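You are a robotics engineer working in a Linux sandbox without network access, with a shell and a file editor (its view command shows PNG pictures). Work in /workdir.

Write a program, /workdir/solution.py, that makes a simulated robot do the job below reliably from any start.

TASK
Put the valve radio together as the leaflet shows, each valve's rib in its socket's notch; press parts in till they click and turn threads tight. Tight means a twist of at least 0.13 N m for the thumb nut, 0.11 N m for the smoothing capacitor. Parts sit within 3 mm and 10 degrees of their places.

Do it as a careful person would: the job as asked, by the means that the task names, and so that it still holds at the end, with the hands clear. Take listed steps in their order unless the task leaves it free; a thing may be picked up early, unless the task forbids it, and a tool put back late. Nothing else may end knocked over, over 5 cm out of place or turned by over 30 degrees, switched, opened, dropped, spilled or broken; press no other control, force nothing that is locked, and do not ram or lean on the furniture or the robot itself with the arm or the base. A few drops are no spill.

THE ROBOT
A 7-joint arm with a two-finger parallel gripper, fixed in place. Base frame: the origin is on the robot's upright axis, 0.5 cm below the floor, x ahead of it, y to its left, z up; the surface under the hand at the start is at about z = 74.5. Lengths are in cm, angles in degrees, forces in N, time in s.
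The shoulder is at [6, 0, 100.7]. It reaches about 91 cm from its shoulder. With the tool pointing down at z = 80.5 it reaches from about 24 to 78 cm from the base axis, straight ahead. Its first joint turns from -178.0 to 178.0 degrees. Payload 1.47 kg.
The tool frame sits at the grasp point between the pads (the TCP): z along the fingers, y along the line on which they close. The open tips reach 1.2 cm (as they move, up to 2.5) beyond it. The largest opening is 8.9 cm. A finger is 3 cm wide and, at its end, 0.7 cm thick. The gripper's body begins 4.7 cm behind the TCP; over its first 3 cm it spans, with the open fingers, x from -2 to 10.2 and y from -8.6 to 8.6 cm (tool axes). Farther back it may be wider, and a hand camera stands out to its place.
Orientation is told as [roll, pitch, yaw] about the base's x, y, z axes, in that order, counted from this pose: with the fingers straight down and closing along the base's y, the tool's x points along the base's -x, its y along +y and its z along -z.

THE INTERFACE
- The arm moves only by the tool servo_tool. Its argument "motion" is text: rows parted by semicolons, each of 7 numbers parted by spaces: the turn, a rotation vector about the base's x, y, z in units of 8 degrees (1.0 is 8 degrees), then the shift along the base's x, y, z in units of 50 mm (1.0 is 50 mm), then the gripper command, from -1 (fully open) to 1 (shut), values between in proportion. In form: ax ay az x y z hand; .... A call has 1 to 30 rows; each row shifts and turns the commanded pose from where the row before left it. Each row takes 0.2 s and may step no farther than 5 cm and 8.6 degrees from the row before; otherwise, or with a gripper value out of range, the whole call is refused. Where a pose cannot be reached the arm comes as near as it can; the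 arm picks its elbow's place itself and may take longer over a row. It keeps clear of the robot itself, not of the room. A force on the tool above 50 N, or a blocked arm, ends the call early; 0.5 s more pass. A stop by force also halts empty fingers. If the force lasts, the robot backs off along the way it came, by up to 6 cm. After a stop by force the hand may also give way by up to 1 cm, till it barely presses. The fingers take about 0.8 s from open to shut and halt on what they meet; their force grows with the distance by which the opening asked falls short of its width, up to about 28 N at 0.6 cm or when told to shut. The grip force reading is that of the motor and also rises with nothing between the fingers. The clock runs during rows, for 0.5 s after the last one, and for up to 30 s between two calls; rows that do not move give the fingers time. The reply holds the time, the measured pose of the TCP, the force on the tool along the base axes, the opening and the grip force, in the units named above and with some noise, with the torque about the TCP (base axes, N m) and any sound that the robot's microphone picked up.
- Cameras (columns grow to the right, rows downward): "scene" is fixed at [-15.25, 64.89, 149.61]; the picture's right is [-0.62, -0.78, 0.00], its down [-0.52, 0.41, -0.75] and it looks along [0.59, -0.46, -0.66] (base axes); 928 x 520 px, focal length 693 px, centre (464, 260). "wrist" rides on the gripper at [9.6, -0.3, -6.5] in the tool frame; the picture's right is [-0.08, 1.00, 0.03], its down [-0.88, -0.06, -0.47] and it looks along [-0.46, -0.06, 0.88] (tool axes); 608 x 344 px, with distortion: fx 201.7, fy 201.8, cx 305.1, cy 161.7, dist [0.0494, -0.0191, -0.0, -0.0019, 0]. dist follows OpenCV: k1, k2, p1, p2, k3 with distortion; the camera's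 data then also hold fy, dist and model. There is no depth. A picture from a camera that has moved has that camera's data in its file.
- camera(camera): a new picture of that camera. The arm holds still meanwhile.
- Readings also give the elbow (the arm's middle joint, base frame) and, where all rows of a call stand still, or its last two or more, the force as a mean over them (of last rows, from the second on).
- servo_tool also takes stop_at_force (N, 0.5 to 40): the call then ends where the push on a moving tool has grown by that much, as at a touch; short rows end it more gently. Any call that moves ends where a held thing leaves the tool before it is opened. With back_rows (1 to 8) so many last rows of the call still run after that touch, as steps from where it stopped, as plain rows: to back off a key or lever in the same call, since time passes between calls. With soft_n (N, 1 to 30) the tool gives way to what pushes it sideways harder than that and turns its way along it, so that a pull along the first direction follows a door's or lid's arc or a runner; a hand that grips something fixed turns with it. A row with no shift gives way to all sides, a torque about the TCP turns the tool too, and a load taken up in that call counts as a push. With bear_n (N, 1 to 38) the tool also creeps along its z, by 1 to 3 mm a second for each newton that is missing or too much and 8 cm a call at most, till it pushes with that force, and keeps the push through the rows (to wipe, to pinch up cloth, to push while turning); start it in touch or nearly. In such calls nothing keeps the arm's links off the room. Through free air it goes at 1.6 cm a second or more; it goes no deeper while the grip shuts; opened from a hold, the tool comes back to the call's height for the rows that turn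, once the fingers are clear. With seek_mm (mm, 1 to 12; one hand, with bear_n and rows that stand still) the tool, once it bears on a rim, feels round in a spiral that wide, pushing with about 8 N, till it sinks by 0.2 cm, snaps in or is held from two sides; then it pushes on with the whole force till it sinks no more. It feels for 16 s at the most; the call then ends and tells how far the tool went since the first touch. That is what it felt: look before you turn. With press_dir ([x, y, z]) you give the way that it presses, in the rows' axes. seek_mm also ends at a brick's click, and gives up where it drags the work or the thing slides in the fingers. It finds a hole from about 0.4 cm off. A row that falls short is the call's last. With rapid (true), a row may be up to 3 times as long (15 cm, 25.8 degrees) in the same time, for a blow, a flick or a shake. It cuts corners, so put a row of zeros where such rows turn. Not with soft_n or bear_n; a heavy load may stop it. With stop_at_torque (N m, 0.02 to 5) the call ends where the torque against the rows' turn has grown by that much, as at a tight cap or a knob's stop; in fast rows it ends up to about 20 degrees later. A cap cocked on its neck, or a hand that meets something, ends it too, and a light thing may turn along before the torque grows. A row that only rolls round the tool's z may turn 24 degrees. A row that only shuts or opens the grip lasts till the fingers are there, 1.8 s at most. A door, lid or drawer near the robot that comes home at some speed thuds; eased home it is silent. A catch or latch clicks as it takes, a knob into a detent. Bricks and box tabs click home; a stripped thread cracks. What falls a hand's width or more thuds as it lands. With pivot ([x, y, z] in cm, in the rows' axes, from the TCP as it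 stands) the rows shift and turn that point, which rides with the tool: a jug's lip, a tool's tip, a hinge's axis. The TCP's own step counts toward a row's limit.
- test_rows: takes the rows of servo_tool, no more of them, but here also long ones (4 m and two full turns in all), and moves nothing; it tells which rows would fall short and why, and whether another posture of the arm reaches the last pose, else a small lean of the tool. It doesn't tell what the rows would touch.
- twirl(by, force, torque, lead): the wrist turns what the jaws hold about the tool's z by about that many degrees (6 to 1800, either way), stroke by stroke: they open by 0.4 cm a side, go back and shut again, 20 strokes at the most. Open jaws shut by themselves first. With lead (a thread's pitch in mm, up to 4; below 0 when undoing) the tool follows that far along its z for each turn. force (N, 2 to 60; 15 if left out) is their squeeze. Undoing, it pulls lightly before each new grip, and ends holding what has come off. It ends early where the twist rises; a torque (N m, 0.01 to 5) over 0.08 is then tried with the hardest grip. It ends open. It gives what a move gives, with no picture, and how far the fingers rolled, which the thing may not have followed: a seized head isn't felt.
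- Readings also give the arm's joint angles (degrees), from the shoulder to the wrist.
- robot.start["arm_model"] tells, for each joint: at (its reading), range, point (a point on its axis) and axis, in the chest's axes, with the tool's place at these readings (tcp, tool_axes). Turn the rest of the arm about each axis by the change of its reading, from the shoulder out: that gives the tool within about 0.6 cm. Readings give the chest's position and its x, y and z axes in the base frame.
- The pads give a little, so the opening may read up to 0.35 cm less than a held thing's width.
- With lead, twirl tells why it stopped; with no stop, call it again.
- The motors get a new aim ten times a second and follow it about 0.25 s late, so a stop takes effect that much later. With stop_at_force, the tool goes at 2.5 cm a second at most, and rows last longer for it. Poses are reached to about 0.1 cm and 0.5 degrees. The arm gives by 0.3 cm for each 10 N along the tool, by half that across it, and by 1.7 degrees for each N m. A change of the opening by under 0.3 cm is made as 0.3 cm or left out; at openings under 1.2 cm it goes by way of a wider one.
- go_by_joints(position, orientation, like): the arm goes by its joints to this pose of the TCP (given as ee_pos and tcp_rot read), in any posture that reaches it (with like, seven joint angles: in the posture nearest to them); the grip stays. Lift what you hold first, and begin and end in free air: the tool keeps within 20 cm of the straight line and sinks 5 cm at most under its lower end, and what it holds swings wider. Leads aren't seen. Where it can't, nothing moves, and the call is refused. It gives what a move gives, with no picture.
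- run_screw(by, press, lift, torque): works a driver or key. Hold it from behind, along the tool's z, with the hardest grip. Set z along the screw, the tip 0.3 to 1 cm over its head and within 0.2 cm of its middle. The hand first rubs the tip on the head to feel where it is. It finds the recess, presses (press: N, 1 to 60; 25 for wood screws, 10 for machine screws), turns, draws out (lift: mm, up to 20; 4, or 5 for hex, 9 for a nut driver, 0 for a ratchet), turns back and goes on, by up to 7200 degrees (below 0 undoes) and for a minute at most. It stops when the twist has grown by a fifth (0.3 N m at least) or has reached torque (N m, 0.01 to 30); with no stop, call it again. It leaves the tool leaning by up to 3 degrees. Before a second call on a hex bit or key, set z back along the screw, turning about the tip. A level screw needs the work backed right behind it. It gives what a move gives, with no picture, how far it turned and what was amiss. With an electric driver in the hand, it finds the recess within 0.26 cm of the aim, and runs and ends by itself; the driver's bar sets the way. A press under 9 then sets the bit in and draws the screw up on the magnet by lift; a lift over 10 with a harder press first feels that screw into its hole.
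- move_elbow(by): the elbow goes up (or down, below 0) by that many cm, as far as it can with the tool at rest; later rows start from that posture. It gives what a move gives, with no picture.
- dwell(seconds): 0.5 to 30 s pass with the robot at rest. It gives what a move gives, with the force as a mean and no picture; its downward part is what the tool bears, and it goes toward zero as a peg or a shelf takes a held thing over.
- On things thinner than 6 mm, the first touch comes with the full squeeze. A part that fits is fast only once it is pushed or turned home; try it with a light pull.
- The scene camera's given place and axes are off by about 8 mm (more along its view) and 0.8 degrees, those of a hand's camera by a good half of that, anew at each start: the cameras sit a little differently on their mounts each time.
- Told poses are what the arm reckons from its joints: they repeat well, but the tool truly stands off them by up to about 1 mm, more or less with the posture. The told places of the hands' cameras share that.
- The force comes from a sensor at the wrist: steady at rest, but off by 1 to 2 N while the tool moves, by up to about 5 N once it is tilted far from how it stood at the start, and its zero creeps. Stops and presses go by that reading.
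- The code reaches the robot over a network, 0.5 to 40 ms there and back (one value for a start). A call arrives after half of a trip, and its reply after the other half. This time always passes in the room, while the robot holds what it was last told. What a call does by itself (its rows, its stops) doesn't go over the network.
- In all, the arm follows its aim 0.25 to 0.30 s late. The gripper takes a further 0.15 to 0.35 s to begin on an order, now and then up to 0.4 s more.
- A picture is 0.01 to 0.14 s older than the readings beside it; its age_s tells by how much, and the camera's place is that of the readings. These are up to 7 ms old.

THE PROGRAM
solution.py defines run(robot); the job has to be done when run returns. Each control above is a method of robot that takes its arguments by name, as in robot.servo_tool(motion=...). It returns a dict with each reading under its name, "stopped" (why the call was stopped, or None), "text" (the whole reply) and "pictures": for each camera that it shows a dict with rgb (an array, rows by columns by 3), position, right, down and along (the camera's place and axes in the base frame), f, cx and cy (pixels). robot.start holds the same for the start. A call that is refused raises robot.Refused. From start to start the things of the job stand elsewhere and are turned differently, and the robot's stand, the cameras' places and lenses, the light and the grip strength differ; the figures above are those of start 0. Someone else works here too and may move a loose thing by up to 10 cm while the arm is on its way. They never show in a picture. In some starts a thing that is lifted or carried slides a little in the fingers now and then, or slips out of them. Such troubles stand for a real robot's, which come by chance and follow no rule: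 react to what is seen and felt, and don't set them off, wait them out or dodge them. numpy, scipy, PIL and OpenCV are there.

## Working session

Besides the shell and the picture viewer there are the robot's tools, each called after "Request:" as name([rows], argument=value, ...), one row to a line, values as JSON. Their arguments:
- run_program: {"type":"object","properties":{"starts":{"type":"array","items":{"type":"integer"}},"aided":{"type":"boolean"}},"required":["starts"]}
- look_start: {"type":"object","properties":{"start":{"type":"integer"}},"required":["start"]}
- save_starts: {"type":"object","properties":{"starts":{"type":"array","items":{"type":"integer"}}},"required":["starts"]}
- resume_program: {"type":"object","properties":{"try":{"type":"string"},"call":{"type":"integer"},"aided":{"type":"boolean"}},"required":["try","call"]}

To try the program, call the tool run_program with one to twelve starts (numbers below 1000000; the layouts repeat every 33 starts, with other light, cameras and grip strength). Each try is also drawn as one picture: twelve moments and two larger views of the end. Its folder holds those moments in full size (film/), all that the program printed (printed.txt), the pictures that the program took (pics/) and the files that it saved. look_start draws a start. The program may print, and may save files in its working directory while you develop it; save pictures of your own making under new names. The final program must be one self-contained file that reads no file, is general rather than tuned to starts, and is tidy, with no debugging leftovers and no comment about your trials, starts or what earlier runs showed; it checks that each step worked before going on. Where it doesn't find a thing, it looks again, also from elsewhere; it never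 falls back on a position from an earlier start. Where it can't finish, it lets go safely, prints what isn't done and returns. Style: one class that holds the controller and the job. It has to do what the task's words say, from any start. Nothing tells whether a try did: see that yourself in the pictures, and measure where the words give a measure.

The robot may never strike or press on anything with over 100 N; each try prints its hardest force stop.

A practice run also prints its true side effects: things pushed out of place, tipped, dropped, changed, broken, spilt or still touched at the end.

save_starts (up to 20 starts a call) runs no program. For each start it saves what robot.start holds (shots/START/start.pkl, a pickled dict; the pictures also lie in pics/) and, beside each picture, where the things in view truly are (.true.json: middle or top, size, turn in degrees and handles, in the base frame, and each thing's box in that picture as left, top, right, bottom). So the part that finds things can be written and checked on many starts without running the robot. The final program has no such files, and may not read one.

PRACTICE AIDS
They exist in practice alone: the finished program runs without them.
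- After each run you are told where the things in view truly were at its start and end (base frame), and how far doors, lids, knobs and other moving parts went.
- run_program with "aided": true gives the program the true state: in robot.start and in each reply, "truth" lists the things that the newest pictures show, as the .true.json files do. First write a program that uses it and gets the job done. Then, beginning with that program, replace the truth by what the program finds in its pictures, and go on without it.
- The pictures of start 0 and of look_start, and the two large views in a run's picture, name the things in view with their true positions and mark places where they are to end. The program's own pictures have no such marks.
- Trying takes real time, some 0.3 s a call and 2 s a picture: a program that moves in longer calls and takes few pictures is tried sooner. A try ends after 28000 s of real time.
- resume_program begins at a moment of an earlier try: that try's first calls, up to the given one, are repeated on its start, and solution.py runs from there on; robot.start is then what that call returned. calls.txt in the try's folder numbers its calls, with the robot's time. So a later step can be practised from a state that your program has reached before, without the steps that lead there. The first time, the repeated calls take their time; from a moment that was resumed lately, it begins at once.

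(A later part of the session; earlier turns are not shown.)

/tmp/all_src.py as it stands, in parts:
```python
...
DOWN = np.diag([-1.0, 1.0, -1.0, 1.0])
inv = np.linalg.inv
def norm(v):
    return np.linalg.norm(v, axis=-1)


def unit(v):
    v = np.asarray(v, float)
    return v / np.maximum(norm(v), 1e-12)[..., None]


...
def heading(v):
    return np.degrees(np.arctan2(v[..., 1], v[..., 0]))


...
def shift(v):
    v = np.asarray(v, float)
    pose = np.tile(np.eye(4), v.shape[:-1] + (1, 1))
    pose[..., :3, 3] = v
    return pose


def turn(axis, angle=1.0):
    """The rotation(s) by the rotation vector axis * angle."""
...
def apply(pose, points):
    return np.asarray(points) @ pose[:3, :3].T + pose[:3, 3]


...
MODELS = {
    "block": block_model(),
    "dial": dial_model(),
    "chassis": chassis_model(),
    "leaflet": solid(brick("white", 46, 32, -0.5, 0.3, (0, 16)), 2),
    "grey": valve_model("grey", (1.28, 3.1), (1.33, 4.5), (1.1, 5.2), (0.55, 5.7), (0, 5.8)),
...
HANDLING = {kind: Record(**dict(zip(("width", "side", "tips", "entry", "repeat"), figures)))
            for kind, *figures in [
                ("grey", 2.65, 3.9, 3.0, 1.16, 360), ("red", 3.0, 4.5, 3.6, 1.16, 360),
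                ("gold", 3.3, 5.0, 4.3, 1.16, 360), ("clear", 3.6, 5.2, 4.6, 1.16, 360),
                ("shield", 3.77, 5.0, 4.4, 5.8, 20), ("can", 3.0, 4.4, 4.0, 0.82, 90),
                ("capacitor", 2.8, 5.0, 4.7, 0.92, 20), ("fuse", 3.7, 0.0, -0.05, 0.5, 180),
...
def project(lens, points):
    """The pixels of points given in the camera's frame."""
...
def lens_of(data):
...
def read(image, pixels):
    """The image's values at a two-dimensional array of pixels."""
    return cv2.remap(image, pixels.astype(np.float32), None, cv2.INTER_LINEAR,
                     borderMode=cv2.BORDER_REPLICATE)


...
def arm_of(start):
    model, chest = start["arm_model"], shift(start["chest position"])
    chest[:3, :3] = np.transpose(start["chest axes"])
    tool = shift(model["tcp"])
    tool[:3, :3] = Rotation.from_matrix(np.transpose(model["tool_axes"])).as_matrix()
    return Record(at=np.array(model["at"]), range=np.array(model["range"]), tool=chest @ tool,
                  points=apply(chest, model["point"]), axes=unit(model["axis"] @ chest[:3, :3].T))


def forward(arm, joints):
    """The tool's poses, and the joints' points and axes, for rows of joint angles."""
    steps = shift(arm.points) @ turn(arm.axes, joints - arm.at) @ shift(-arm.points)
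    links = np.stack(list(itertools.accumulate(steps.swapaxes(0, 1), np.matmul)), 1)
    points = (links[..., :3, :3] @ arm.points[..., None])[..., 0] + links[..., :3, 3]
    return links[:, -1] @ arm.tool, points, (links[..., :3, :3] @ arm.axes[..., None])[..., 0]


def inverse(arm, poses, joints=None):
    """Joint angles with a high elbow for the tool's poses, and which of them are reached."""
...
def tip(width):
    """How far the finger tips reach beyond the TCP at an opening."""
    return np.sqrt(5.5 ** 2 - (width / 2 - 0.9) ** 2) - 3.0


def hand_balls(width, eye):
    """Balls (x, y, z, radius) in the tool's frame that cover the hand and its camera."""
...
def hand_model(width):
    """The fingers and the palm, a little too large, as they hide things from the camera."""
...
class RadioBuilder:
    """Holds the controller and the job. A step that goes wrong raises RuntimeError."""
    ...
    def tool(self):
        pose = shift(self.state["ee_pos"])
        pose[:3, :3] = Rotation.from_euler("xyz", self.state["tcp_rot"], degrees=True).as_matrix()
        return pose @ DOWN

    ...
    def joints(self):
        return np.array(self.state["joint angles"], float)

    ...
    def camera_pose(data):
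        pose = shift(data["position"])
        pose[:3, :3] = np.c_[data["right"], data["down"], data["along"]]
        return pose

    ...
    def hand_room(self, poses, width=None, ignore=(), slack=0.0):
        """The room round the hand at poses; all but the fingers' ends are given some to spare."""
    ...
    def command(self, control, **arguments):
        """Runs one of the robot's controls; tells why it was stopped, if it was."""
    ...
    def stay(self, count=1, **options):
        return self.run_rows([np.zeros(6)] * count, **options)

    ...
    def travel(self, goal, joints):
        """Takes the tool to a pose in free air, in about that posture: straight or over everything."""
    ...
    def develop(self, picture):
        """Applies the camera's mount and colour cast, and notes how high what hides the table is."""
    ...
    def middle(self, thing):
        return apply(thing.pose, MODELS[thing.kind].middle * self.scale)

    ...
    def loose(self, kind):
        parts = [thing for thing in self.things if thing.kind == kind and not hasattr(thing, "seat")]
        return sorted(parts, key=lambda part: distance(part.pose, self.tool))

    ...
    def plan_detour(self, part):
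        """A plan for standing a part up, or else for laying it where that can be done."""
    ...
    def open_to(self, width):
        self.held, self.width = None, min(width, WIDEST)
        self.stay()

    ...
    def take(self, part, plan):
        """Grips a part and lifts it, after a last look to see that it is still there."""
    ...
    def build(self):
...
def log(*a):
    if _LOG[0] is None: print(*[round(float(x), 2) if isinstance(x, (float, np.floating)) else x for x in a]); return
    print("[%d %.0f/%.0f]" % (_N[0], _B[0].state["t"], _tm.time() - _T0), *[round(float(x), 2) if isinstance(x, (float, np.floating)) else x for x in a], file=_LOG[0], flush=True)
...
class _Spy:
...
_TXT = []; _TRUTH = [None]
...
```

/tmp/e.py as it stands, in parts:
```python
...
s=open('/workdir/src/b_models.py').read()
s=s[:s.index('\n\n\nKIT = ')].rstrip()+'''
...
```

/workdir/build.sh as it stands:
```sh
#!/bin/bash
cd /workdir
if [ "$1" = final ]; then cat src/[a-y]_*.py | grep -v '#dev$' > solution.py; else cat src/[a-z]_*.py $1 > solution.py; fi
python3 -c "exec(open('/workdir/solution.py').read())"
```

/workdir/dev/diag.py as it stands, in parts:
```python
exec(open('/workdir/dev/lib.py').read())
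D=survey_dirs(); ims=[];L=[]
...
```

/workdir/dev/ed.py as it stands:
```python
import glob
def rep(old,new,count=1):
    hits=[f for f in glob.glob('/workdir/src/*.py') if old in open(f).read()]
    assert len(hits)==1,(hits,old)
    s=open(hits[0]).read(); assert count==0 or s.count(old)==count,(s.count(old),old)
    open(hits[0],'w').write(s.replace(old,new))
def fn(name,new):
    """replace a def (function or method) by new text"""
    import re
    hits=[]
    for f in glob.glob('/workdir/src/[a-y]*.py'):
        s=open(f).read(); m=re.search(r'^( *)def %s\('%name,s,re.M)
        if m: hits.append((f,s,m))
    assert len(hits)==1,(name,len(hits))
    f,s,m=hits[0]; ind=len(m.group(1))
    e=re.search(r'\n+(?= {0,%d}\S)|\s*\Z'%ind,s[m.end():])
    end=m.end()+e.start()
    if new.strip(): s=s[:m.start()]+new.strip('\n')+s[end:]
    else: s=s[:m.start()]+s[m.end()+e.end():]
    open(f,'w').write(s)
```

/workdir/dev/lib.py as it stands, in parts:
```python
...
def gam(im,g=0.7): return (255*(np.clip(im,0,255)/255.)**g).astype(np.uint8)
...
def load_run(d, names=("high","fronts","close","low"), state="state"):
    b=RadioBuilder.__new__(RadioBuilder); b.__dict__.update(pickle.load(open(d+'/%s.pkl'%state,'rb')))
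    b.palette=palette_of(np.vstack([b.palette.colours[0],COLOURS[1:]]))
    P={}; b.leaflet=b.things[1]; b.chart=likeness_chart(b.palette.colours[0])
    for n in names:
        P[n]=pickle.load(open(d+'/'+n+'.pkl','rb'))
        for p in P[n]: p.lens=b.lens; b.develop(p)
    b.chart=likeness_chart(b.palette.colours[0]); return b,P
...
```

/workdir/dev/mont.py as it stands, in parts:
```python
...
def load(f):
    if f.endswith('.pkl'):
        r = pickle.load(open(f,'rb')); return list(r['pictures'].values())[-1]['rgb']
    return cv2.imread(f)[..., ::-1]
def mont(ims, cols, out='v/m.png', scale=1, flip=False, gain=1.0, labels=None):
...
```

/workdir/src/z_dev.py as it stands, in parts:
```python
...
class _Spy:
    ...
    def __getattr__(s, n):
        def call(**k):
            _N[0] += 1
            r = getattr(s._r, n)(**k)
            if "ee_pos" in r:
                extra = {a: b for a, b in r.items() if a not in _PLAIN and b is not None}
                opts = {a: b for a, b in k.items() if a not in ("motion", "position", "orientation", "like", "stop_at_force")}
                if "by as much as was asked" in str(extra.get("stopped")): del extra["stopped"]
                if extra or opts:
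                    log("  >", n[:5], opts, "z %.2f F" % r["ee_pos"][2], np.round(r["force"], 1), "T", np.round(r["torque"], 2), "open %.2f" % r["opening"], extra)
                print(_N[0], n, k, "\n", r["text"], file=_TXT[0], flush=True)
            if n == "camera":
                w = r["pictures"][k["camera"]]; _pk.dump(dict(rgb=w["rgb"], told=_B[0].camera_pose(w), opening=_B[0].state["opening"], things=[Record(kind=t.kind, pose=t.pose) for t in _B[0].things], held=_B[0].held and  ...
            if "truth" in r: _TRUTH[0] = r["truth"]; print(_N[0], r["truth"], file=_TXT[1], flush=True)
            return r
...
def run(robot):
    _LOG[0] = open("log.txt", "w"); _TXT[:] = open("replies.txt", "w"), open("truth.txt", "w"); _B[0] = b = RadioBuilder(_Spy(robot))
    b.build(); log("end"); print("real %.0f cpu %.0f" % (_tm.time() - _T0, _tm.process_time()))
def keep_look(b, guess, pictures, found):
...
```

```bash
cd /workdir && cat > dev/lg.sh <<'EOF'
#!/bin/bash
# lg.sh rundir from to [width]
awk -v a=$2 -v b=$3 '{n=substr($1,2)+0; if(n>=a && n<=b) print}' /workdir/runs/$1/log.txt | sed -E "s/^\[([0-9]+) [0-9\/]*\]/\1/; s/ +/ /g; s/\[ /[/g; s/ \]/]/g; s/'//g; s/ \{\}//g; s/> servo //" | cut -c1-${4:-170}
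EOF
chmod +x dev/lg.sh; dev/lg.sh 012_start20 240 263 | grep -v "after bear"; dev/lg.sh 012_start20 305 325 | grep -v '{bear_n: [0-9.]*} z [^{]*$'; dev/lg.sh 012_start20 445 457 420;  dev/lg.sh 012_start20 585 641 420 | grep -v '{bear_n: [0-9.]*} z [^{]*$'
```

```text
241 in hand 0.49 [0.14 -0. 0.03] [0. 1.1 -0.]
241 chassis 0.38 [-0.03 -0.01] 0.1
244 z 84.93 F [-0.4 -0.8 1.5] T [0.14 -0.04 0.02] open 3.84 {stopped in row 25: "the force on the tool changed by as much as was asked; the commanded pose now lies on the
244 LEFT shield 0.09 of 5.85
246 {bear_n: 10} z 84.93 F [-0.6 0. 8.4] T [0.13 0.14 0.03] open 3.84
247 {bear_n: 17} z 84.92 F [-3.4 0.6 15.4] T [0.23 0.19 0.02] open 3.84
248 {bear_n: 24} z 84.92 F [-8.6 0.8 24.] T [0.06 0.27 -0.07] open 3.84
249 {bear_n: 30} z 83.98 F [-4.8 -0.8 18.8] T [0.08 0.09 0.02] open 3.80
250 {bear_n: 1.5} z 84.01 F [0.3 -1.8 1.] T [-0.01 -0.1 0.01] open 3.80
257 z 87.09 F [-0.1 -0.6 1.2] T [0.08 -0.02 0.01] open 0.00 {stopped in row 11: "the force on the tool changed by as much as was asked; the commanded pose now lies on the
257 top at 0.02
258 {bear_n: 12} z 87.07 F [-4. -0.2 12.5] T [0.17 -0.01 0.03] open 0.00
259 {bear_n: 20} z 87.08 F [-7.4 0. 20.8] T [0.21 0.1 0.05] open 0.00
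260 {bear_n: 28} z 87.07 F [-10. -0.5 26.9] T [0.21 0.14 0.08] open 0.00
261 {bear_n: 38} z 87.07 F [-15.9 0.5 38.4] T [0.28 0.34 0.11] open 0.00
262 {bear_n: 1.5} z 87.13 F [-0.5 -0.4 1.3] T [0.07 -0.07 0.02] open 0.00
263 DONE shield False
306 z 84.54 F [-0.2 0. 1.9] T [0.01 0.01 0.] open 3.04 {stopped in row 12: "the force on the tool changed by as much as was asked; the commanded pose now lies on the rows
306 LEFT can 0.11 of 0.83
308 after bear 10 [0.03 0.03 0.1]
309 after bear 17 [0.05 0.03 0.11]
310 after bear 24 [0.07 0.03 0.09]
311 after bear 30 [0.1 -0. 0.06]
319 z 86.71 F [-0.4 -0.2 1.7] T [0.04 -0.05 0.01] open 0.00 {stopped in row 9: "the force on the tool changed by as much as was asked; the commanded pose now lies on the 
319 top at 0.28
320 after bear 12 [0.09 -0.03 0.26]
321 after bear 20 [0.31 -0.07 0.27]
322 after bear 28 [0.35 -0.06 0.28]
323 after bear 38 [0.38 -0.07 0.26]
325 DONE can False
445 {bear_n: 5, stop_at_torque: 0.15} z 85.89 F [0.4 2.9 3.] T [0.02 0.01 0.03] open 2.85
445 after turn [0.04 0.02 0.69] 6.0
446 {bear_n: 5, stop_at_torque: 0.15} z 85.87 F [0.4 2.2 3.2] T [0.12 0.05 0.03] open 2.85
446 after turn [0.04 0.03 0.67] 53.4
447 {bear_n: 5, stop_at_torque: 0.15} z 85.85 F [-0.6 3. 4.9] T [0.12 0.03 0.02] open 2.85
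447 after turn [0.05 0.02 0.65] 100.9
448 {bear_n: 5, stop_at_torque: 0.15} z 85.81 F [-1. 2.9 4.9] T [0.1 -0.02 0.03] open 2.85
448 after turn [0.06 0.04 0.61] 148.4
449 > twirl {by: 360, force: 20, torque: 0.16, lead: 2} z 85.66 F [-0.1 -0.3 1.] T [0.03 -0.02 0.] open 4.22 {fingers rolled: 360.0, strokes: 3}
449 after twirl [0.03 0.02 0.46] 149.6
451 > twirl {by: 360, force: 20, torque: 0.16, lead: 2} z 85.51 F [-0.1 -0.6 1.6] T [0.09 -0.02 0.] open 4.22 {fingers rolled: 360.0, strokes: 3}
451 after twirl [0. 0.05 0.31] 150.9
453 > twirl {by: 360, force: 20, torque: 0.16, lead: 2} z 85.46 F [0. -0.2 0.8] T [0.01 -0.01 0.] open 4.22 {stopped: the twist at the wrist rose to the torque asked for, fingers rolled: 233.0, strokes: 4}
453 after twirl [0.01 0.04 0.26] -9.1
457 DONE capacitor True
587 in hand 0.62 [-0. 0. 0.04] [-0. -0.1 -0.03]
587 chassis 0.52 [0.03 0.04] 0.13
589 z 83.37 F [-0.1 -0.4 1.4] T [0.05 0.01 -0.02] open 4.83 {stopped in row 23: "the force on the tool changed by as much as was asked; the commanded pose now lies on the rows line, as far along as the tool got"}
589 LEFT dial -0.03 of 1.92
591 after bear 10 [0.04 -0.05 -0.03]
592 after bear 17 [0.05 -0.05 -0.04]
593 after bear 24 [0.05 -0.06 -0.04]
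594 after bear 30 [0.07 -0.05 -0.06]
598 DONE dial False
606 look nut [(0.46, 0.65, 0)] [22.72 -26.17 74.51] 
606 plan nut 4.33 lean 0.0 0.0 to [31.06 -3.23 81.9] 0.0
610 last look 0.68 [0. 0.02]
619 in hand 0.31 [-0.01 -0. 0.] [-0. 0.09 -0.]
619 chassis 0.42 [-0.02 0.01] -0.1
621 z 85.37 F [0.3 -0.1 1.2] T [0.08 0.07 0.] open 1.86 {stopped in row 7: "the force on the tool changed by as much as was asked; the commanded pose now lies on the rows line, as far along as the tool got"}
621 LEFT nut 0.84 of 0.91
623 {bear_n: 5, stop_at_torque: 0.15} z 85.11 F [2.2 1.9 1.1] T [0.15 0.02 -0.01] open 1.86
623 after turn [0.01 0.04 0.58] 7.5
624 {bear_n: 5, stop_at_torque: 0.15} z 84.98 F [1. 2.6 4.3] T [0.1 0.12 0.01] open 1.86
624 after turn [-0.02 0.06 0.45] 49.8
625 {bear_n: 5, stop_at_torque: 0.15} z 84.97 F [-0.3 2. 6.2] T [0.13 0.11 0.01] open 1.86
625 after turn [-0.01 0.06 0.44] 92.5
626 {bear_n: 5, stop_at_torque: 0.15} z 84.97 F [0.2 -0.3 2.4] T [0.08 0.05 -0.02] open 1.86 {stopped: "stopped in row 1: the arm was blocked (arm near the robots body); the commanded pose is now the measured one", stops so far: 1, stopped in row 1: "the arm was blocked (arm near the robots body); the commanded pose is now the measured one"}
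626 after turn [-0. 0.06 0.44] 92.6
627 > twirl {by: 360, force: 20, torque: 0.18, lead: 2} z 85.00 F [0.4 -0.4 1.6] T [0.05 0.05 -0.01] open 2.93 {stops so far: 1, fingers rolled: 360.0, strokes: 4}
627 after twirl [-0.01 0.06 0.47] -50.7
629 > twirl {by: 360, force: 20, torque: 0.18, lead: 2} z 84.95 F [0.3 -1.1 1.4] T [0.14 0.03 -0.01] open 2.93 {stops so far: 1, fingers rolled: 360.0, strokes: 3}
629 after twirl [-0.02 0.05 0.42] 110.9
631 > twirl {by: 360, force: 20, torque: 0.18, lead: 2} z 84.94 F [0.6 -0.5 1.5] T [0.05 0.09 0.] open 2.93 {stops so far: 1, fingers rolled: 360.0, strokes: 3}
631 after twirl [-0.02 0.07 0.41] 111.2
633 > twirl {by: 360, force: 20, torque: 0.18, lead: 2} z 84.93 F [0.6 -0.5 1.4] T [0.07 0.09 -0.01] open 2.93 {stops so far: 1, fingers rolled: 360.0, strokes: 3}
633 after twirl [-0.01 0.1 0.4] 111.8
635 > twirl {by: 360, force: 20, torque: 0.18, lead: 2} z 84.82 F [0.2 -0.4 1.2] T [0.05 0.03 -0.01] open 2.93 {stops so far: 1, fingers rolled: 360.0, strokes: 3}
635 after twirl [-0.03 0.04 0.29] 111.5
637 > twirl {by: 360, force: 20, torque: 0.18, lead: 2} z 84.78 F [0.7 -0.4 1.6] T [0.03 0.11 -0.01] open 2.93 {stopped: the twist at the wrist rose to the torque asked for, stops so far: 1, fingers rolled: 94.0, strokes: 3}
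637 after twirl [-0.01 0.04 0.25] 8.1
639 z 84.78 F [0.7 -0.4 1.4] T [0.04 0.11 -0.01] open 2.93 {stops so far: 1}
640 z 89.28 F [0.7 -0.2 1.7] T [0.02 0.11 -0.01] open 2.93 {stops so far: 1}
641 DONE nut True
```

```bash
cd /workdir && python3 - <<'EOF'
exec(open('/workdir/dev/ed.py').read())
rep('''if a not in _PLAIN and b is not None}''','''if a not in _PLAIN and b is not None and not a.startswith(("stopped in", "stops so"))}''')
rep('''            r = getattr(s._r, n)(**k)
''','''            try: r = getattr(s._r, n)(**k)
            except s.Refused as e:
                _N[0] -= 1; log("REFUSED", n, _B[0].joints, np.array(k.get("like", 0)), str(e)[:60]); raise
''')
rep('''    b.build(); log("end");''','''    try: b.build()
    except Exception:
        import traceback; log("CRASH", traceback.format_exc()); print("CRASH")
    log("end");''')
EOF
for s in 18 21; do tail -2 runs/012_start$s/calls.txt | cut -c1-330; tail -30 runs/012_start$s/replies.txt | grep "joint angles" | tail -1; done; grep -h heard runs/012_start*/log.txt | cut -c1-130; for s in 15 17; do grep -B3 -A2 "LEFT can" runs/012_start$s/log.txt | cut -c1-110; done
```

```text
8 6.6 s camera
9 7.7 s go_by_joints
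joint angles: [-3.0, -45.0, 0.3, 134.1, 21.2, 67.7, -67.8]
19 24.0 s camera
20 25.9 s go_by_joints
joint angles: [-34.2, -41.3, -1.0, 127.1, 19.0, 77.6, 143.1]
[329 536/425]   > servo {'bear_n': 20} z 82.72 F [-5.3  1.7 22.3] T [0.04 0.14 0.01] open 0.00 {'heard': 'snap'}
[387 628/486]   > servo {'bear_n': 24} z 83.12 F [-10.   -0.1  23.4] T [-0.01  0.3   0.03] open 1.21 {'heard': 'snap'}
[501 920/775]   > servo {'bear_n': 38} z 86.90 F [-13.1 -10.   38.1] T [-0.31  0.41 -0.01] open 0.00 {'heard': 'snap'}
[169 270/233]   > servo {'bear_n': 24} z 83.33 F [-8.5 -7.2 24.2] T [-0.02  0.16 -0.03] open 2.52 {'heard': 'snap'}
[352 514/419]   > servo {'bear_n': 30} z 84.00 F [-9.1 -7.6 27.2] T [-0.2   0.09 -0.03] open 2.92 {'heard': 'snap'}
[601 896/684]   > servo {'bear_n': 24} z 82.46 F [-11.5  -3.9  23.5] T [-0.13  0.24  0.01] open 1.16 {'heard': 'snap'}
[701 1184/946]   > servo {'bear_n': 24} z 84.79 F [-7.9 -7.8 22.6] T [-0.12  0.21 -0.05] open 2.68 {'heard': 'snap'}
[380 535/427]   > servo {'bear_n': 38} z 85.44 F [ -8.  -16.6  37.2] T [-0.8   0.5   0.05] open 0.00 {'heard': 'snap'}
[589 891/672]   > servo {'bear_n': 24} z 81.66 F [-9.  -7.1 23. ] T [-0.2   0.16  0.04] open 1.16 {'heard': 'snap'}
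[702 1177/946]   > servo {'bear_n': 38} z 85.31 F [ -7.5 -15.4  39.2] T [-0.65  0.22  0.01] open 0.00 {'heard': 'snap'}
[167 252/214]   > servo {'bear_n': 24} z 83.52 F [-8.6  1.7 21.4] T [0.27 0.25 0.04] open 2.58 {'heard': 'snap'}
[566 906/678]   > servo {'bear_n': 30} z 82.59 F [-9.7  7.9 29.1] T [ 0.24  0.21 -0.01] open 1.22 {'heard': 'snap'}
[683 1218/979]   > servo {'bear_n': 38} z 86.47 F [-16.3   4.9  38.3] T [0.21 0.63 0.  ] open 0.00 {'heard': 'snap', 'stops so far
[345 506/407] in hand 0.37 [-0.12  0.01 -0.05] [-0.02 -0.9   0.01]
[345 506/407] chassis 0.45 [ 0.01 -0.  ] 0.0
[347 507/411]   > servo {} z 84.41 F [-0.6  0.1  0.1] T [ 0.02 -0.11 -0.02] open 2.92 {'stopped in row 13': "t
[347 510/411] LEFT can 0.11 of 0.79
[349 510/414]   > servo {'bear_n': 10} z 84.39 F [-4.7 -2.9 10.7] T [-0.15  0.06 -0.05] open 2.92 {}
[349 511/414] after bear 10 [0.05 0.08 0.09]
[360 502/391] in hand 0.34 [-0.09  0.   -0.01] [-0.01 -0.68  0.01]
[360 502/391] chassis 0.33 [ 0.02 -0.  ] -0.01
[362 504/394]   > servo {} z 83.98 F [-0.7  0.2 -0.7] T [-0.03 -0.11  0.  ] open 2.93 {'stopped in row 10': "t
[362 506/394] LEFT can 0.56 of 0.8
[364 506/406]   > servo {'bear_n': 9, 'seek_mm': 3} z 83.55 F [-0.7  0.1 -0.1] T [-0.05 -0.11 -0.01] open 2.93
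[364 516/406] after seek [-0.11 -0.32  0.13]
```

```bash
cd /workdir && cat >> dev/lib.py <<'EOF'

def state_at(run,n,pre='s'):
    d='runs/'+run; f=[f for f in sorted(glob.glob(d+'/%s[0-9]*.pkl'%pre)) if int(f[-8:-4])<=n][-1]
    return load_run(d,(),f.split('/')[-1][:-4])[0]
def pic_at(b,run,n):
    w=pickle.load(open('runs/%s/p%04d.pkl'%(run,n),'rb'))
    p=b.develop(Record(lens=b.lens,rgb=w['rgb'],told=w['told'],hand=hand_model(w['opening']))); p.n=n; p.info=w; return p
def pics_in(b,run,a,z): return [pic_at(b,run,int(f[-8:-4])) for f in sorted(glob.glob('runs/%s/p[0-9]*.pkl'%run)) if a<=int(f[-8:-4])<=z]
def crop(p,pt,half,size=240,g=0.7):
    pt=np.asarray(pt,float); q=apply(inv(p.pose),pt); c=project(p.lens,q); h=half*200/q[2]; sc=size/2/h
    M=np.array([[-sc,0,size/2+c[0]*sc],[0,-sc,size/2+c[1]*sc]]); return cv2.warpAffine(gam(p.image,g),M,(size,size),flags=cv2.INTER_CUBIC)
EOF
cat > /tmp/a.py <<'EOF'
exec(open('/workdir/dev/lib.py').read())
import re
J=np.array([eval(m) for f in glob.glob('runs/01[02]_*/replies.txt')+glob.glob('runs/009_*/replies.txt') for m in re.findall(r'joint angles: (\[.*\])',open(f).read())])
print(len(J),J.min(0),J.max(0))
for run,n in (('012_start14',275),('012_start16',270),('012_start17',342),('012_start20',279)):
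    b=state_at(run,n); part=b.things[-1]; plan=b.plan_detour(part); t=state_at(run,n,'t')
    print(' take',plan.take.joints.round(),'leave',plan.leave.joints.round(),'now',t.joints.round())
    t.command=lambda c,**k: (print('   go',np.round(k.get('like',0)),np.round(k.get('position',0))),t.state.update({'joint angles':k['like']}),None)[2]
    t.travel(shift(3*Z)@plan.leave.pose,plan.leave.joints)
s=open('runs/012_start20/replies.txt').read(); i=s.index('\n626 '); j=np.array(eval(re.search(r'joint angles: (\[.*\])',s[i:]).group(1))); T,pts,ax=forward(b.arm,j[None]); print(j,(T[0]@b.eye)[:3,3],pts[0])
EOF
python3 /tmp/a.py
```

```text
2740 [ -72.7  -52.   -60.4   24.4 -109.6    6.1 -158.3] [111.9  83.6  60.9 173.9  87.9 126.3 168.2]
plan can 5.42 lean 28.47 65.0 to [41.51 48.74 74.63] 0.0
 take [ 64.  38.  -1.  98. -37.  52. -61.] leave [ 77.  56.  -1.  80. -61.  82. 136.] now [ 63.  35.   0.  98. -36.  55. -63.]
   go [ 77.  52.  -1.  81. -61.  83. 135.] [40. 50. 82.]
plan can 5.99 lean 26.6 65.0 to [47.86 43.25 73.37] 0.0
 take [ 36.  30.   1. 116.  51.  28.  79.] leave [  23.   57.    1.   78.   60.   83. -137.] now [ 34.  26.   3. 117.  46.  30.  85.]
   go [  23.   44.    1.   80.   60.   84. -135.] [52. 43. 91.]
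   go [  23.   54.    1.   80.   60.   84. -135.] [49. 42. 81.]
plan can 6.37 lean 26.45 65.0 to [ 3.11 60.66 73.16] 0.0
 take [102.  34.  -1. 109. -44.  37. -71.] leave [  71.   68.    1.   57.   54.   95. -133.] now [ 87.   1.  11. 138.  15.  19. -41.]
   go [  71.   55.    1.   68.   54.   96. -131.] [ 4. 60. 86.]
   go [  71.   65.    1.   60.   54.   96. -132.] [ 5. 61. 81.]
plan can 5.37 lean 27.19 65.0 to [46.76 30.78 73.93] 0.0
 take [ 23.   3.   0. 154. -65.  28. -51.] leave [ 60.  54.  -1.  81. -46.  95. 145.] now [ 24.  -4.   0. 156. -57.  31. -59.]
   go [ 62.  36.  -1.  80. -49. 109. 131.] [46. 32. 99.]
   go [ 60.  51.  -1.  82. -46.  96. 144.] [46. 32. 82.]
[-30.5 -38.   26.5 168.   21.9  49.   92.6] [ 26.44 -12.1   92.12] [[  6.01   0.   100.71]
 [  6.01   0.   100.71]
 [ -9.54   9.15 123.8 ]
 [ -5.16   9.3  126.69]
 [ 24.02  -0.28 109.67]
 [ 24.02  -0.28 109.67]
 [ 31.    -3.28  99.96]]
```

```bash
cd /workdir && cat > /tmp/a.py <<'EOF'
exec(open('/workdir/dev/lib.py').read())
import re
out=[]
for f in glob.glob('runs/01[02]_*/replies.txt'):
    prev=None
    for blk in re.split(r'\n(?=\d+ (?:servo|go_by|twirl|camera))',open(f).read()):
        m=re.search(r'joint angles: (\[.*\])',blk)
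        if not m: continue
        j=np.array(eval(m.group(1))); g=float(re.search(r'grasp_force: ([-\d.]+)',blk).group(1))
        if 'go_by' in blk[:20] and prev is not None: out.append((np.abs(j-prev).max(),g,prev,j))
        prev=j
out.sort(key=lambda e:-e[0]); print(len(out))
for o in out[:6]+[o for o in out if o[1]>10][:5]: print(round(o[0]),o[1],o[2].round(),o[3].round())
EOF
python3 /tmp/a.py
```

```text
586
290 0.0 [  8. -40.  -1. 134. -13.  64. 148.] [   7.  -37.    0.  132.    7.   67. -142.]
287 0.2 [ -43.   -4.   -4.   92.   21.  102. -138.] [ 12. -32.  -0. 121.   7.  73. 149.]
284 0.1 [  -6.   17.  -55.   66.   29.  126. -138.] [  8. -36.   0. 119. -11.  76. 146.]
284 0.2 [ 40. -38.   1. 137.  -6.  57. 140.] [  46.  -34.   -1.  134.    7.   60. -145.]
284 0.1 [ -7. -44.  13. 138.  -2.  68. 137.] [   8.  -41.    1.  137.   12.   68. -147.]
278 0.0 [ -38.   -3.   -7.   88.   16.  104. -141.] [ -1. -50.  -1. 146. -10.  61. 137.]
242 27.7 [ 36.  28.  -1.  95.  32.  38. 100.] [ -54.   42.    1.   81.   49.   94. -142.]
228 22.6 [ -21.    0.   -4.  136.   -1.   59. -115.] [-21.  -0.  -7. 136.   1.  58. 113.]
218 22.6 [  11.    0.   -1.  144.   -1.   38. -128.] [ 20.   5.  -0. 138.  -5.  48.  90.]
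212 27.4 [-15.   1.  -2. 133.   1.  36. 144.] [ 36. -11.   0. 138.   0.  53. -68.]
209 22.1 [ 37.  19.   5. 105.  -2.  57.  70.] [  50.    1.   15.  140.   -1.   35. -140.]
```

```bash
cd /workdir && ls runs/012_start14/film | tail -4 | tr '\n' ' '; rm -f v/m.png; python3 dev/mont.py 2 0.62 0 1.2 $(ls runs/012_start14/film/* | tail -1) $(ls runs/012_start16/film/* | tail -1) $(ls runs/012_start18/film/* | tail -1) $(ls runs/012_start21/film/* | tail -1)
```

```text
08_224s.png 09_263s.png 10_329s.png 11_371s.png 
```

View /workdir/v/m.png

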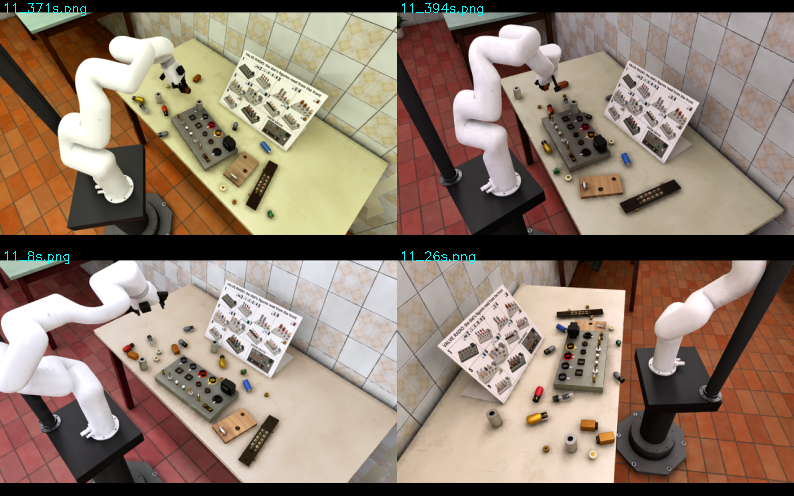

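```bash
cd /workdir && tail -6 runs/012_start14/calls.txt | tr '\n' '|'; cat > dev/exp.py <<'EOF'

def run(robot):
    _LOG[0] = open("log.txt", "w"); _TXT[:] = open("replies.txt", "w"), open("truth.txt", "w")
    b = RadioBuilder.__new__(RadioBuilder); b.__dict__.update(_pk.load(open("/workdir/runs/012_start14/t0275.pkl", "rb"))); b.robot = _Spy(robot); b.state = robot.start; _B[0] = b
    def go(j):
        pose = forward(b.arm, np.array([j], float))[0][0]
        try:
            b.command("go_by_joints", position=pose[:3, 3].tolist(), orientation=Rotation.from_matrix((pose @ DOWN)[:3, :3]).as_euler("xyz", degrees=True).tolist(), like=list(map(float, j))); log("ok", b.joints); return True
        except RuntimeError: return False
    a, z = b.joints, np.array([77, 52, -1, 81, -61, 83, 135.])
    log(forward(b.arm, np.linspace(a, z, 7))[0][:, :3, 3].round().tolist())
    for goal in (z, z - (0, 15, 0, 0, 0, 0, 0), z - (0, 0, 0, 0, 0, 0, 50), (a + z) / 2):
        if go(goal): go(a)
    for s in (0.25, 0.5, 0.75, 1): go(a + s * (z - a))
    go(a)
EOF
./build.sh dev/exp.py
```

```text
270 363.4 s servo_tool|271 363.5 s camera|272 365.9 s servo_tool|273 367.8 s servo_tool|274 369.0 s servo_tool|275 370.4 s servo_tool|
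```

Request:
resume_program(try="012_start14", call=274, aided=true)

```text
start 14: the program ran to its end; ended at 390 s after 11 calls; force stops 0; side effects: none; picture: runs/013_start14/film.png
truly, at the start (base frame, cm): radio chassis middle [46.5, 21.2, 79.0], turned -67.0 degrees; round shield middle [25.9, 48.4, 77.7], turned -139.0 degrees; round shield middle [42.2, 46.4, 77.7], turned -157.0 degrees; dial plate middle [68.7, -7.6, 76.1], turned 47.0 degrees; grey radio valve middle [26.8, 25.0, 75.8], turned 108.0 degrees; grey radio valve middle [60.0, 30.3, 75.8], turned 176.0 degrees; red radio valve middle [28.7, 40.4, 75.9], turned -167.0 degrees; gold radio valve middle [14.1, 50.6, 76.1], turned 64.0 degrees; clear radio valve middle [17.5, 42.9, 76.2], turned 63.0 degrees; square coil can middle [22.0, 37.4, 76.0], turned 30.0 degrees; cream knob middle [51.0, -6.7, 75.5], turned 23.0 degrees; thumb nut middle [54.6, -13.2, 75.2], turned -95.0 degrees; square coil can middle [50.0, 63.6, 76.0], turned 44.0 degrees; cream knob middle [31.6, 59.8, 75.5], turned 108.0 degrees; thumb nut middle [38.9, 58.4, 75.2], turned 104.0 degrees; smoothing capacitor middle [76.3, 9.9, 75.9], turned -70.0 degrees
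truly, at the end (base frame, cm): radio chassis middle [46.5, 21.2, 79.0], turned -67.0 degrees; round shield middle [25.9, 48.4, 77.7], turned -139.0 degrees; round shield middle [47.0, 36.4, 81.5], turned -163.0 degrees; dial plate middle [68.7, -7.6, 76.1], turned 47.0 degrees; grey radio valve middle [26.8, 25.0, 75.8], turned 108.0 degrees; grey radio valve middle [64.0, 23.7, 77.3], turned -107.0 degrees; red radio valve middle [28.7, 40.4, 75.9], turned -167.0 degrees; gold radio valve middle [14.1, 50.6, 76.1], turned 64.0 degrees; clear radio valve middle [17.5, 42.9, 76.2], turned 63.0 degrees; square coil can middle [42.5, 47.9, 76.0], turned -86.0 degrees; cream knob middle [51.0, -6.7, 75.5], turned 23.0 degrees; thumb nut middle [54.6, -13.2, 75.2], turned -95.0 degrees; square coil can middle [50.0, 63.6, 76.0], turned 44.0 degrees; cream knob middle [31.6, 59.8, 75.5], turned 108.0 degrees; thumb nut middle [38.9, 58.4, 75.2], turned 104.0 degrees; smoothing capacitor middle [76.3, 9.9, 75.9], turned -70.0 degrees
```

```bash
cd /workdir && cat $(ls -d runs/* | tail -1)/log.txt | sed -E 's/ +/ /g' | cut -c1-200
```

```text
[0 369/180] [[40.0, 47.0, 81.0], [40.0, 47.0, 80.0], [40.0, 48.0, 80.0], [40.0, 48.0, 80.0], [40.0, 48.0, 80.0], [40.0, 49.0, 81.0], [40.0, 50.0, 82.0]]
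[0 369/180] REFUSED go_by_joints [ 63.1 34.6 0.4 98.5 -35.7 55. -63. ] [ 77. 52. -1. 81. -61. 83. 135.] it found no way there; nothing moved
[0 369/181] REFUSED go_by_joints [ 63.1 34.6 0.4 98.5 -35.7 55. -63. ] [ 77. 37. -1. 81. -61. 83. 135.] it found no way there; nothing moved
[1 369/182] > go_by {} z 79.87 F [-1. 0.5 -0.6] T [-0.02 -0.11 0. ] open 0.00 {'stopped': 'the held thing left the tool; the commanded pose is now the measured one'}
[1 371/182] ok [ 55.1 30.1 5.1 108.3 -37.7 38.3 -5.8]
[2 373/183] ok [ 62. 34.5 1.7 98.7 -36.6 55.2 -62.4]
[3 376/185] ok [ 70.5 43.4 -0.8 89.6 -47.8 69.1 35.6]
[4 378/186] ok [ 61.9 34.6 1.9 98.6 -36.7 55.3 -62.4]
[5 380/187] ok [ 66.4 39. 0.4 94.1 -42.4 62.1 -13.2]
[6 382/188] ok [ 70.3 43.6 -0.4 89.4 -48.3 69.4 36. ]
[7 384/189] ok [ 73.9 47.7 -1.2 85.2 -54.2 75.8 85.1]
[8 386/189] ok [ 77.6 52.3 -1.7 80.7 -60.5 83. 134.8]
[9 390/192] ok [ 61.6 34.5 2.2 98.7 -37.1 55.3 -62.3]
```

```bash
cd /workdir && cat > dev/moves.py <<'EOF'
import sys,numpy as np
for run in sys.argv[1:]:
    seen=[]; out=[]
    for line in open('/workdir/runs/%s/truth.txt'%run):
        n,rest=line.split(' ',1); n=int(n); T=eval(rest)
        if isinstance(T,dict): T=[t for v in T.values() for t in (v['things'] if isinstance(v,dict) else v)]
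        for t in T:
            c=np.array(t['centre']); same=[s for s in seen if s[0]==t['name'] and np.linalg.norm(s[1]-c)<0.35]
            if same: same[0][2]=n; continue
            old=[s for s in seen if s[0]==t['name']]
            if old and n>45:
                o=min(old,key=lambda s:np.linalg.norm(s[1]-c)); out.append('%d(%d) %s %s t%d'%(n,o[2],t['name'].replace(' radio valve','').split()[-1],' '.join('%.1f'%v for v in c),t.get('tilt',0)))
            seen.append([t['name'],c,n])
    print('==',run,' | '.join(out))
EOF
python3 dev/moves.py 012_start13 012_start20 012_start16 | cut -c1-900; dev/lg.sh 012_start13 100 240 130 | grep -v -E "bear|^[0-9]+ z|stock"
```

```text
== 012_start13 114(113) grey 62.7 14.8 78.8 t89 | 115(114) grey 62.2 10.9 78.8 t89 | 116(115) grey 62.2 10.9 76.9 t88 | 117(116) grey 62.2 11.0 75.8 t89 | 131(130) clear 62.9 24.9 76.3 t95 | 132(130) clear 62.9 25.4 76.2 t83 | 145(144) clear 63.4 25.2 76.3 t94 | 146(145) clear 63.5 25.7 76.2 t83 | 150(149) shield 53.9 31.7 76.4 t90 | 187(186) shield 43.2 50.0 80.9 t0 | 188(149) shield 49.9 25.2 90.1 t1 | 189(188) shield 49.9 25.2 88.8 t0 | 192(191) shield 49.9 25.1 88.0 t0 | 193(192) shield 49.9 25.1 84.4 t0 | 194(193) shield 49.9 25.2 81.7 t0 | 257(256) capacitor 56.1 -9.1 78.9 t90 | 258(257) capacitor 56.1 -9.1 90.6 t90 | 259(258) capacitor 53.4 -6.5 85.9 t56 | 260(258) capacitor 57.5 -16.2 89.6 t10 | 261(257) capacitor 54.7 -16.2 80.7 t1 | 262(261) capacitor 54.8 -16.1 78.9 t0 | 263(262) capacitor 54.8 -16.1 77.8 t0 | 279(259) capacitor 44.6 10.3 91.9 t10 | 280(279) capacitor 42.6 9.7
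== 012_start20 131(130) grey 23.3 6.9 78.2 t89 | 132(132) grey 39.3 30.9 104.8 t2 | 133(133) grey 39.3 30.9 79.8 t2 | 134(133) grey 39.3 31.0 78.0 t2 | 135(134) grey 39.4 31.0 76.9 t1 | 157(156) grey 41.5 32.9 88.1 t10 | 158(131) grey 44.1 -4.8 84.5 t0 | 159(158) grey 44.1 -4.7 83.2 t0 | 162(161) grey 44.2 -4.7 82.6 t1 | 163(162) grey 44.1 -4.7 81.1 t1 | 176(175) shield 58.2 -4.0 75.9 t90 | 177(176) shield 60.0 -2.6 75.8 t90 | 237(236) shield 40.4 20.8 80.3 t0 | 238(175) shield 44.2 -4.9 89.5 t0 | 239(238) shield 44.2 -4.7 88.2 t0 | 242(241) shield 44.1 -4.7 87.6 t0 | 243(242) shield 44.2 -4.7 84.0 t0 | 244(243) shield 44.2 -4.7 81.3 t0 | 278(277) can 41.2 8.6 78.4 t90 | 280(278) can 41.2 8.5 83.4 t90 | 281(280) can 41.2 8.6 85.2 t90 | 282(281) can 49.6 31.5 88.5 t9 | 283(282) can 46.8 30.7 79.8 t2 | 284(283) can 46.8 30.7 78.1 t2 | 285(284) can 46.8 30.7 77.0 t2 | 301(280) can 37.7 -7.8
== 012_start16 163(162) grey 57.1 12.4 74.7 t89 | 185(184) shield 64.1 25.9 79.5 t0 | 186(185) shield 52.4 15.8 88.7 t0 | 187(186) shield 52.4 15.8 87.4 t0 | 190(189) shield 52.3 15.9 86.6 t0 | 191(190) shield 52.3 15.9 83.1 t0 | 192(191) shield 52.3 15.9 80.5 t0 | 226(225) can 51.1 37.4 77.8 t90 | 227(226) can 51.1 37.4 84.6 t90 | 228(226) can 49.7 33.8 80.2 t52 | 229(227) can 53.1 41.7 89.4 t10 | 230(226) can 50.4 40.8 79.3 t1 | 231(230) can 50.4 40.7 77.5 t2 | 232(231) can 50.4 40.7 76.3 t1 | 238(225) can 48.8 38.4 74.8 t90 | 269(226) can 48.7 38.4 77.8 t90 | 271(227) can 48.7 38.3 82.7 t90
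100 look fuse [(0.3, 0.31, 89), (0.3, 0.31, 90)] [29.73 -15.77 76.95] 
100 missing []
106 look grey [(0.72, 0.73, 87), (0.61, 0.07, 0)] [62.79 14.62 75.8] 
106 plan grey 3.58 lean 2.04 2.04 to [62.97 8.08 75.7] 87.96
111 last look 0.41 [-0.01 0.01]
117 put down -0.01
125 look grey [(0.75, 0.83, 87), (0.65, 0.1, 0)] [62.38 10.91 75.83] 
125 plan grey 4.27 lean 57.76 30.0 to [59.76 11.22 74.51] 0.0
130 last look 0.66 [0.01 -0.04]
131 TROUBLE the fingers met something beside the grey [(mount, 1637), (make_ready, 1579), (take, 1510)]
139 look grey [(0.74, 0.83, 88), (0.66, 0.09, 0)] [62.38 10.91 75.77] 
139 plan grey 4.27 lean 58.08 30.0 to [59.76 11.22 74.51] 0.0
144 last look 0.66 [0.01 -0.07]
145 TROUBLE the fingers met something beside the grey [(mount, 1637), (make_ready, 1579), (take, 1510)]
152 look shield [(0.46, 0.11, 0)] [48.23 31.78 77.96] 
167 look shield [(0.37, 0.06, 0)] [73.63 29.23 78.] 
173 look shield [(0.38, 0.07, 0)] [73.63 29.26 77.92] 
180 look shield [(0.64, 0.82, 0)] [43.32 49.9 77.79] 
180 plan shield 0.16 lean 0.0 0.0 to [50.03 25.18 78.48] 0.0
184 last look 0.45 [0.07 -0.02]
191 in hand 0.58 [0.13 -0. -0.03] [0.02 1.22 -0.]
191 chassis 0.36 [-0.03 -0.06] 0.06
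194 LEFT shield -0.07 of 5.75
207 top at 0.01
213 DONE shield False
220 look can [(0.63, 0.68, 92), (0.46, 0.42, 86)] [34.88 34.57 76.15] 
220 plan can 4.04 lean 34.97 58.0 to [42.26 38.72 74.51] 0.0
225 last look 0.34 [0.06 -0.1]
228 TROUBLE a move was stopped: stopped in row 3: the held thing left the tool; the commanded pose is now the measured one [(mount
236 look can [(0.64, 0.75, 95), (0.46, 0.41, 91)] [34.84 34.53 75.99] 
236 plan can 4.67 lean 30.27 65.0 to [42.26 38.72 74.51] 0.0
240 last look 0.44 [0.42 -0.29]
240 TROUBLE the can has been moved [(mount, 1637), (make_ready, 1579), (take, 1508)]
```

```bash
cd /workdir && cat >> dev/lib.py <<'EOF'
def reply(run,n):
    import re
    s='\n'+open('runs/%s/replies.txt'%run).read(); blk=s[s.index('\n%d '%n):][:6000]
    return {k:eval(re.search(r'\n ?%s: (\[.*?\]|[-\d.]+)'%k,blk).group(1)) for k in('ee_pos','tcp_rot','force','torque','opening','grasp_force','joint angles')}
EOF
cat > /tmp/a.py <<'EOF'
exec(open('/workdir/dev/lib.py').read())
b=state_at('012_start13',131,'t'); b.state=reply('012_start13',131); print(b.state)
c=b.loose('clear')[0]; print(b.middle(c),c.pose[:3,2],b.hand_room(b.tool[None],None,b.loose('grey'),9),b.scale)
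pts=apply(inv(b.tool)@c.pose,MODELS['clear'].points*b.scale); print('nearest',pts[np.argsort(norm(pts[:,:2]))[:3]])
for run,n in (('012_start13',228),('012_start16',163),('012_start14',274)):
    b=state_at(run,n); part=b.things[-1]; plan=b.plan_detour(part); print(part.kind,'axis point in tool',apply(inv(plan.grip),[0,0,HANDLING[part.kind].side*b.scale])-[0,0,tip(plan.width)],plan.width,b.middle(part),b.table,[reply(run,k)['opening'] for k in(n-1,n)], reply(run,n-1)['force'])
ims=[];L=[]
for run,a,z in (('012_start14',140,174),('012_start17',183,216)):
    b=state_at(run,z,'t'); v=b.things[-1]
    for p in pics_in(b,run,a,z)[-8:]: ims.append(crop(p,v.pose[:3,3]+2*Z,4,150)); L.append(p.n)
mont(ims,8,labels=L)
EOF
rm -f v/m.png; python3 /tmp/a.py
```

```text
{'ee_pos': [61.89, 13.58, 78.09], 'tcp_rot': [-0.5, 57.0, 101.6], 'force': [-0.8, 0.3, 3.4], 'torque': [0.29, -0.05, 0.11], 'opening': 4.05, 'grasp_force': 0.0, 'joint angles': [32.3, 51.1, 0.0, 84.0, -53.2, 79.5, 137.9]}
[62.61 25.18 76.19] [-0.76 -0.64  0.13] [1.55] 0.9919161610244946
nearest [[-5.24 -0.42 -7.35]
 [-5.26 -0.35 -7.52]
 [-5.26 -0.48 -7.18]]
plan can 4.04 lean 34.97 58.0 to [42.26 38.72 74.51] 0.0
can axis point in tool [ 0.4 -0.  -1. ] 2.9757484830734837 [34.88 34.57 76.15] 74.51485961729631 [2.96, 0.0] [-1.2, 0.5, 0.3]
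plan grey 11.29 lean 22.36 65.0 to [57.86 -1.75 73.37] 0.0
grey axis point in tool [ 0.8  0.  -0.3] 2.5900448307182478 [60.06 13.6  74.59] 73.37347736632331 [2.56, 0.0] [-0.8, 0.1, 0.5]
plan can 5.42 lean 28.47 65.0 to [41.51 48.74 74.63] 0.0
can axis point in tool [ 0.8  -0.   -0.75] 2.8089077302785768 [41.02 46.58 75.99] 74.63005992525542 [2.8, 2.8] [-0.3, -0.2, -0.4]
```

View /workdir/v/m.png

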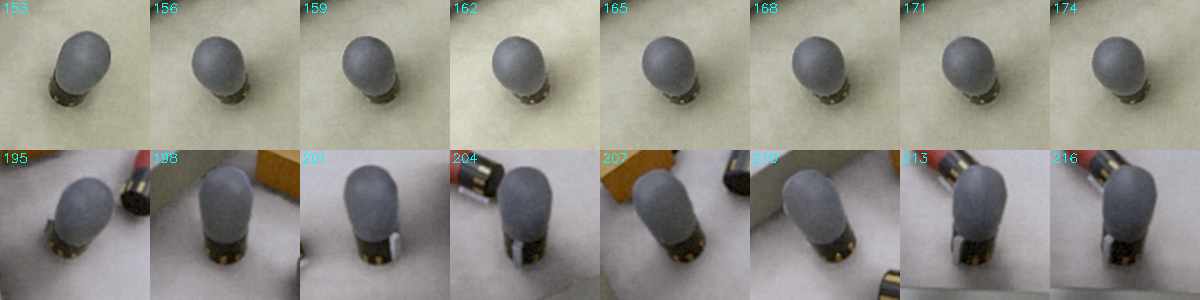

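```bash
cd /workdir && cat > dev/exp.py <<'EOF'

def run(robot):
    _LOG[0] = open("log.txt", "w"); _TXT[:] = open("replies.txt", "w"), open("truth.txt", "w"); _B[0] = b = RadioBuilder(_Spy(robot))
    cam = np.array(robot.start["pictures"]["scene"]["position"]); out = []
    b.open_to(4.0); at = np.array([16, 42, 104.]); b.unknown_height = 15
    for spin in (90, 0, -90):
        pose = shift(at) @ turn(Z, heading(cam - at)) @ turn(Y, -25) @ turn(Z, spin) @ DOWN
        j, ok = inverse(b.arm, pose[None]); log(j, ok)
        try: b.travel(pose, j[0])
        except RuntimeError as e: log(e); continue
        b.stay(); out.append((b.tool, b.eye, b.joints, b.arm, robot.camera(camera="scene")["pictures"]["scene"]))
    _pk.dump(out, open("hand.pkl", "wb"))
EOF
./build.sh dev/exp.py
```

```text
(no output)
```

Request:
run_program(starts=[0], aided=true)

```text
start 0: the program ran to its end; ended at 16 s after 10 calls; force stops 0; side effects: none; picture: runs/014_start0/film.png
truly, at the start (base frame, cm): radio chassis middle [42.2, 9.7, 78.9], turned -102.0 degrees; round shield middle [54.5, 42.3, 77.6], turned -120.0 degrees; round shield middle [41.4, 45.3, 77.6], turned -58.0 degrees; dial plate middle [35.9, -29.9, 75.9], turned 14.0 degrees; grey radio valve middle [34.7, 36.2, 75.7], turned -137.0 degrees; grey radio valve middle [43.6, 35.2, 75.7], turned -140.0 degrees; red radio valve middle [66.9, 36.6, 75.8], turned 155.0 degrees; gold radio valve middle [59.4, 18.7, 76.0], turned 9.0 degrees; clear radio valve middle [57.5, 33.6, 76.1], turned -48.0 degrees; square coil can middle [25.2, 22.3, 75.9], turned 166.0 degrees; cream knob middle [27.2, -18.3, 75.4], turned -160.0 degrees; thumb nut middle [59.2, -1.2, 75.1], turned 54.0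 degrees; square coil can middle [40.3, 54.6, 75.9], turned 178.0 degrees; cream knob middle [28.5, 36.8, 75.4], turned 80.0 degrees; thumb nut middle [28.2, 9.2, 75.1], turned -62.0 degrees; smoothing capacitor middle [49.9, -18.9, 76.3], turned -11.0 degrees
truly, at the end (base frame, cm): radio chassis middle [42.2, 9.7, 78.9], turned -102.0 degrees; round shield middle [54.5, 42.3, 77.6], turned -120.0 degrees; round shield middle [41.4, 45.3, 77.6], turned -58.0 degrees; dial plate middle [35.9, -29.9, 75.9], turned 14.0 degrees; grey radio valve middle [34.7, 36.2, 75.7], turned -137.0 degrees; grey radio valve middle [43.6, 35.2, 75.7], turned -140.0 degrees; red radio valve middle [66.9, 36.6, 75.8], turned 155.0 degrees; clear radio valve middle [57.5, 33.6, 76.1], turned -48.0 degrees; square coil can middle [25.2, 22.3, 75.9], turned 166.0 degrees; cream knob middle [27.2, -18.3, 75.4], turned -160.0 degrees; thumb nut middle [59.2, -1.2, 75.1], turned 54.0 degrees; square coil can middle [40.3, 54.6, 75.9], turned 178.0 degrees; cream knob middle [28.5, 36.8, 75.4], turned 80.0 degrees; thumb nut middle [28.2, 9.2, 75.1], turned -62.0 degrees; smoothing capacitor middle [49.9, -18.9, 76.3], turned -11.0 degrees; cartridge fuse middle [32.3, -15.1, 76.5], turned -15.0 degrees
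```

```bash
cd /workdir && cat > dev/hand.py <<'EOF'
exec(open('/workdir/dev/lib.py').read())
ims=[]
for tool,eye,j,arm,w in pickle.load(open('runs/014_start0/hand.pkl','rb')):
    lens=lens_of(w); cam=RadioBuilder.camera_pose(w); side=0 if abs(unit(cam[:3,3]-tool[:3,3])@tool[:3,0])<0.5 else 1
    u,v=np.meshgrid(np.arange(-10,14,1/16),np.arange(-24,4,1/16)); pts=u[...,None]*np.eye(3)[side]+v[...,None]*Z
    im=gam(read(w['rgb'],project(lens,apply(inv(cam)@tool,pts)))).copy()
    for bl in hand_balls(4.0,eye[:3,3]): cv2.circle(im,(int((bl[side]+10)*16),int((bl[2]+24)*16)),int(bl[3]*16),(255,0,0),1)
    ims.append(im)
mont(ims,3)
EOF
rm -f v/m.png; python3 dev/hand.py
```

```text
(no output)
```

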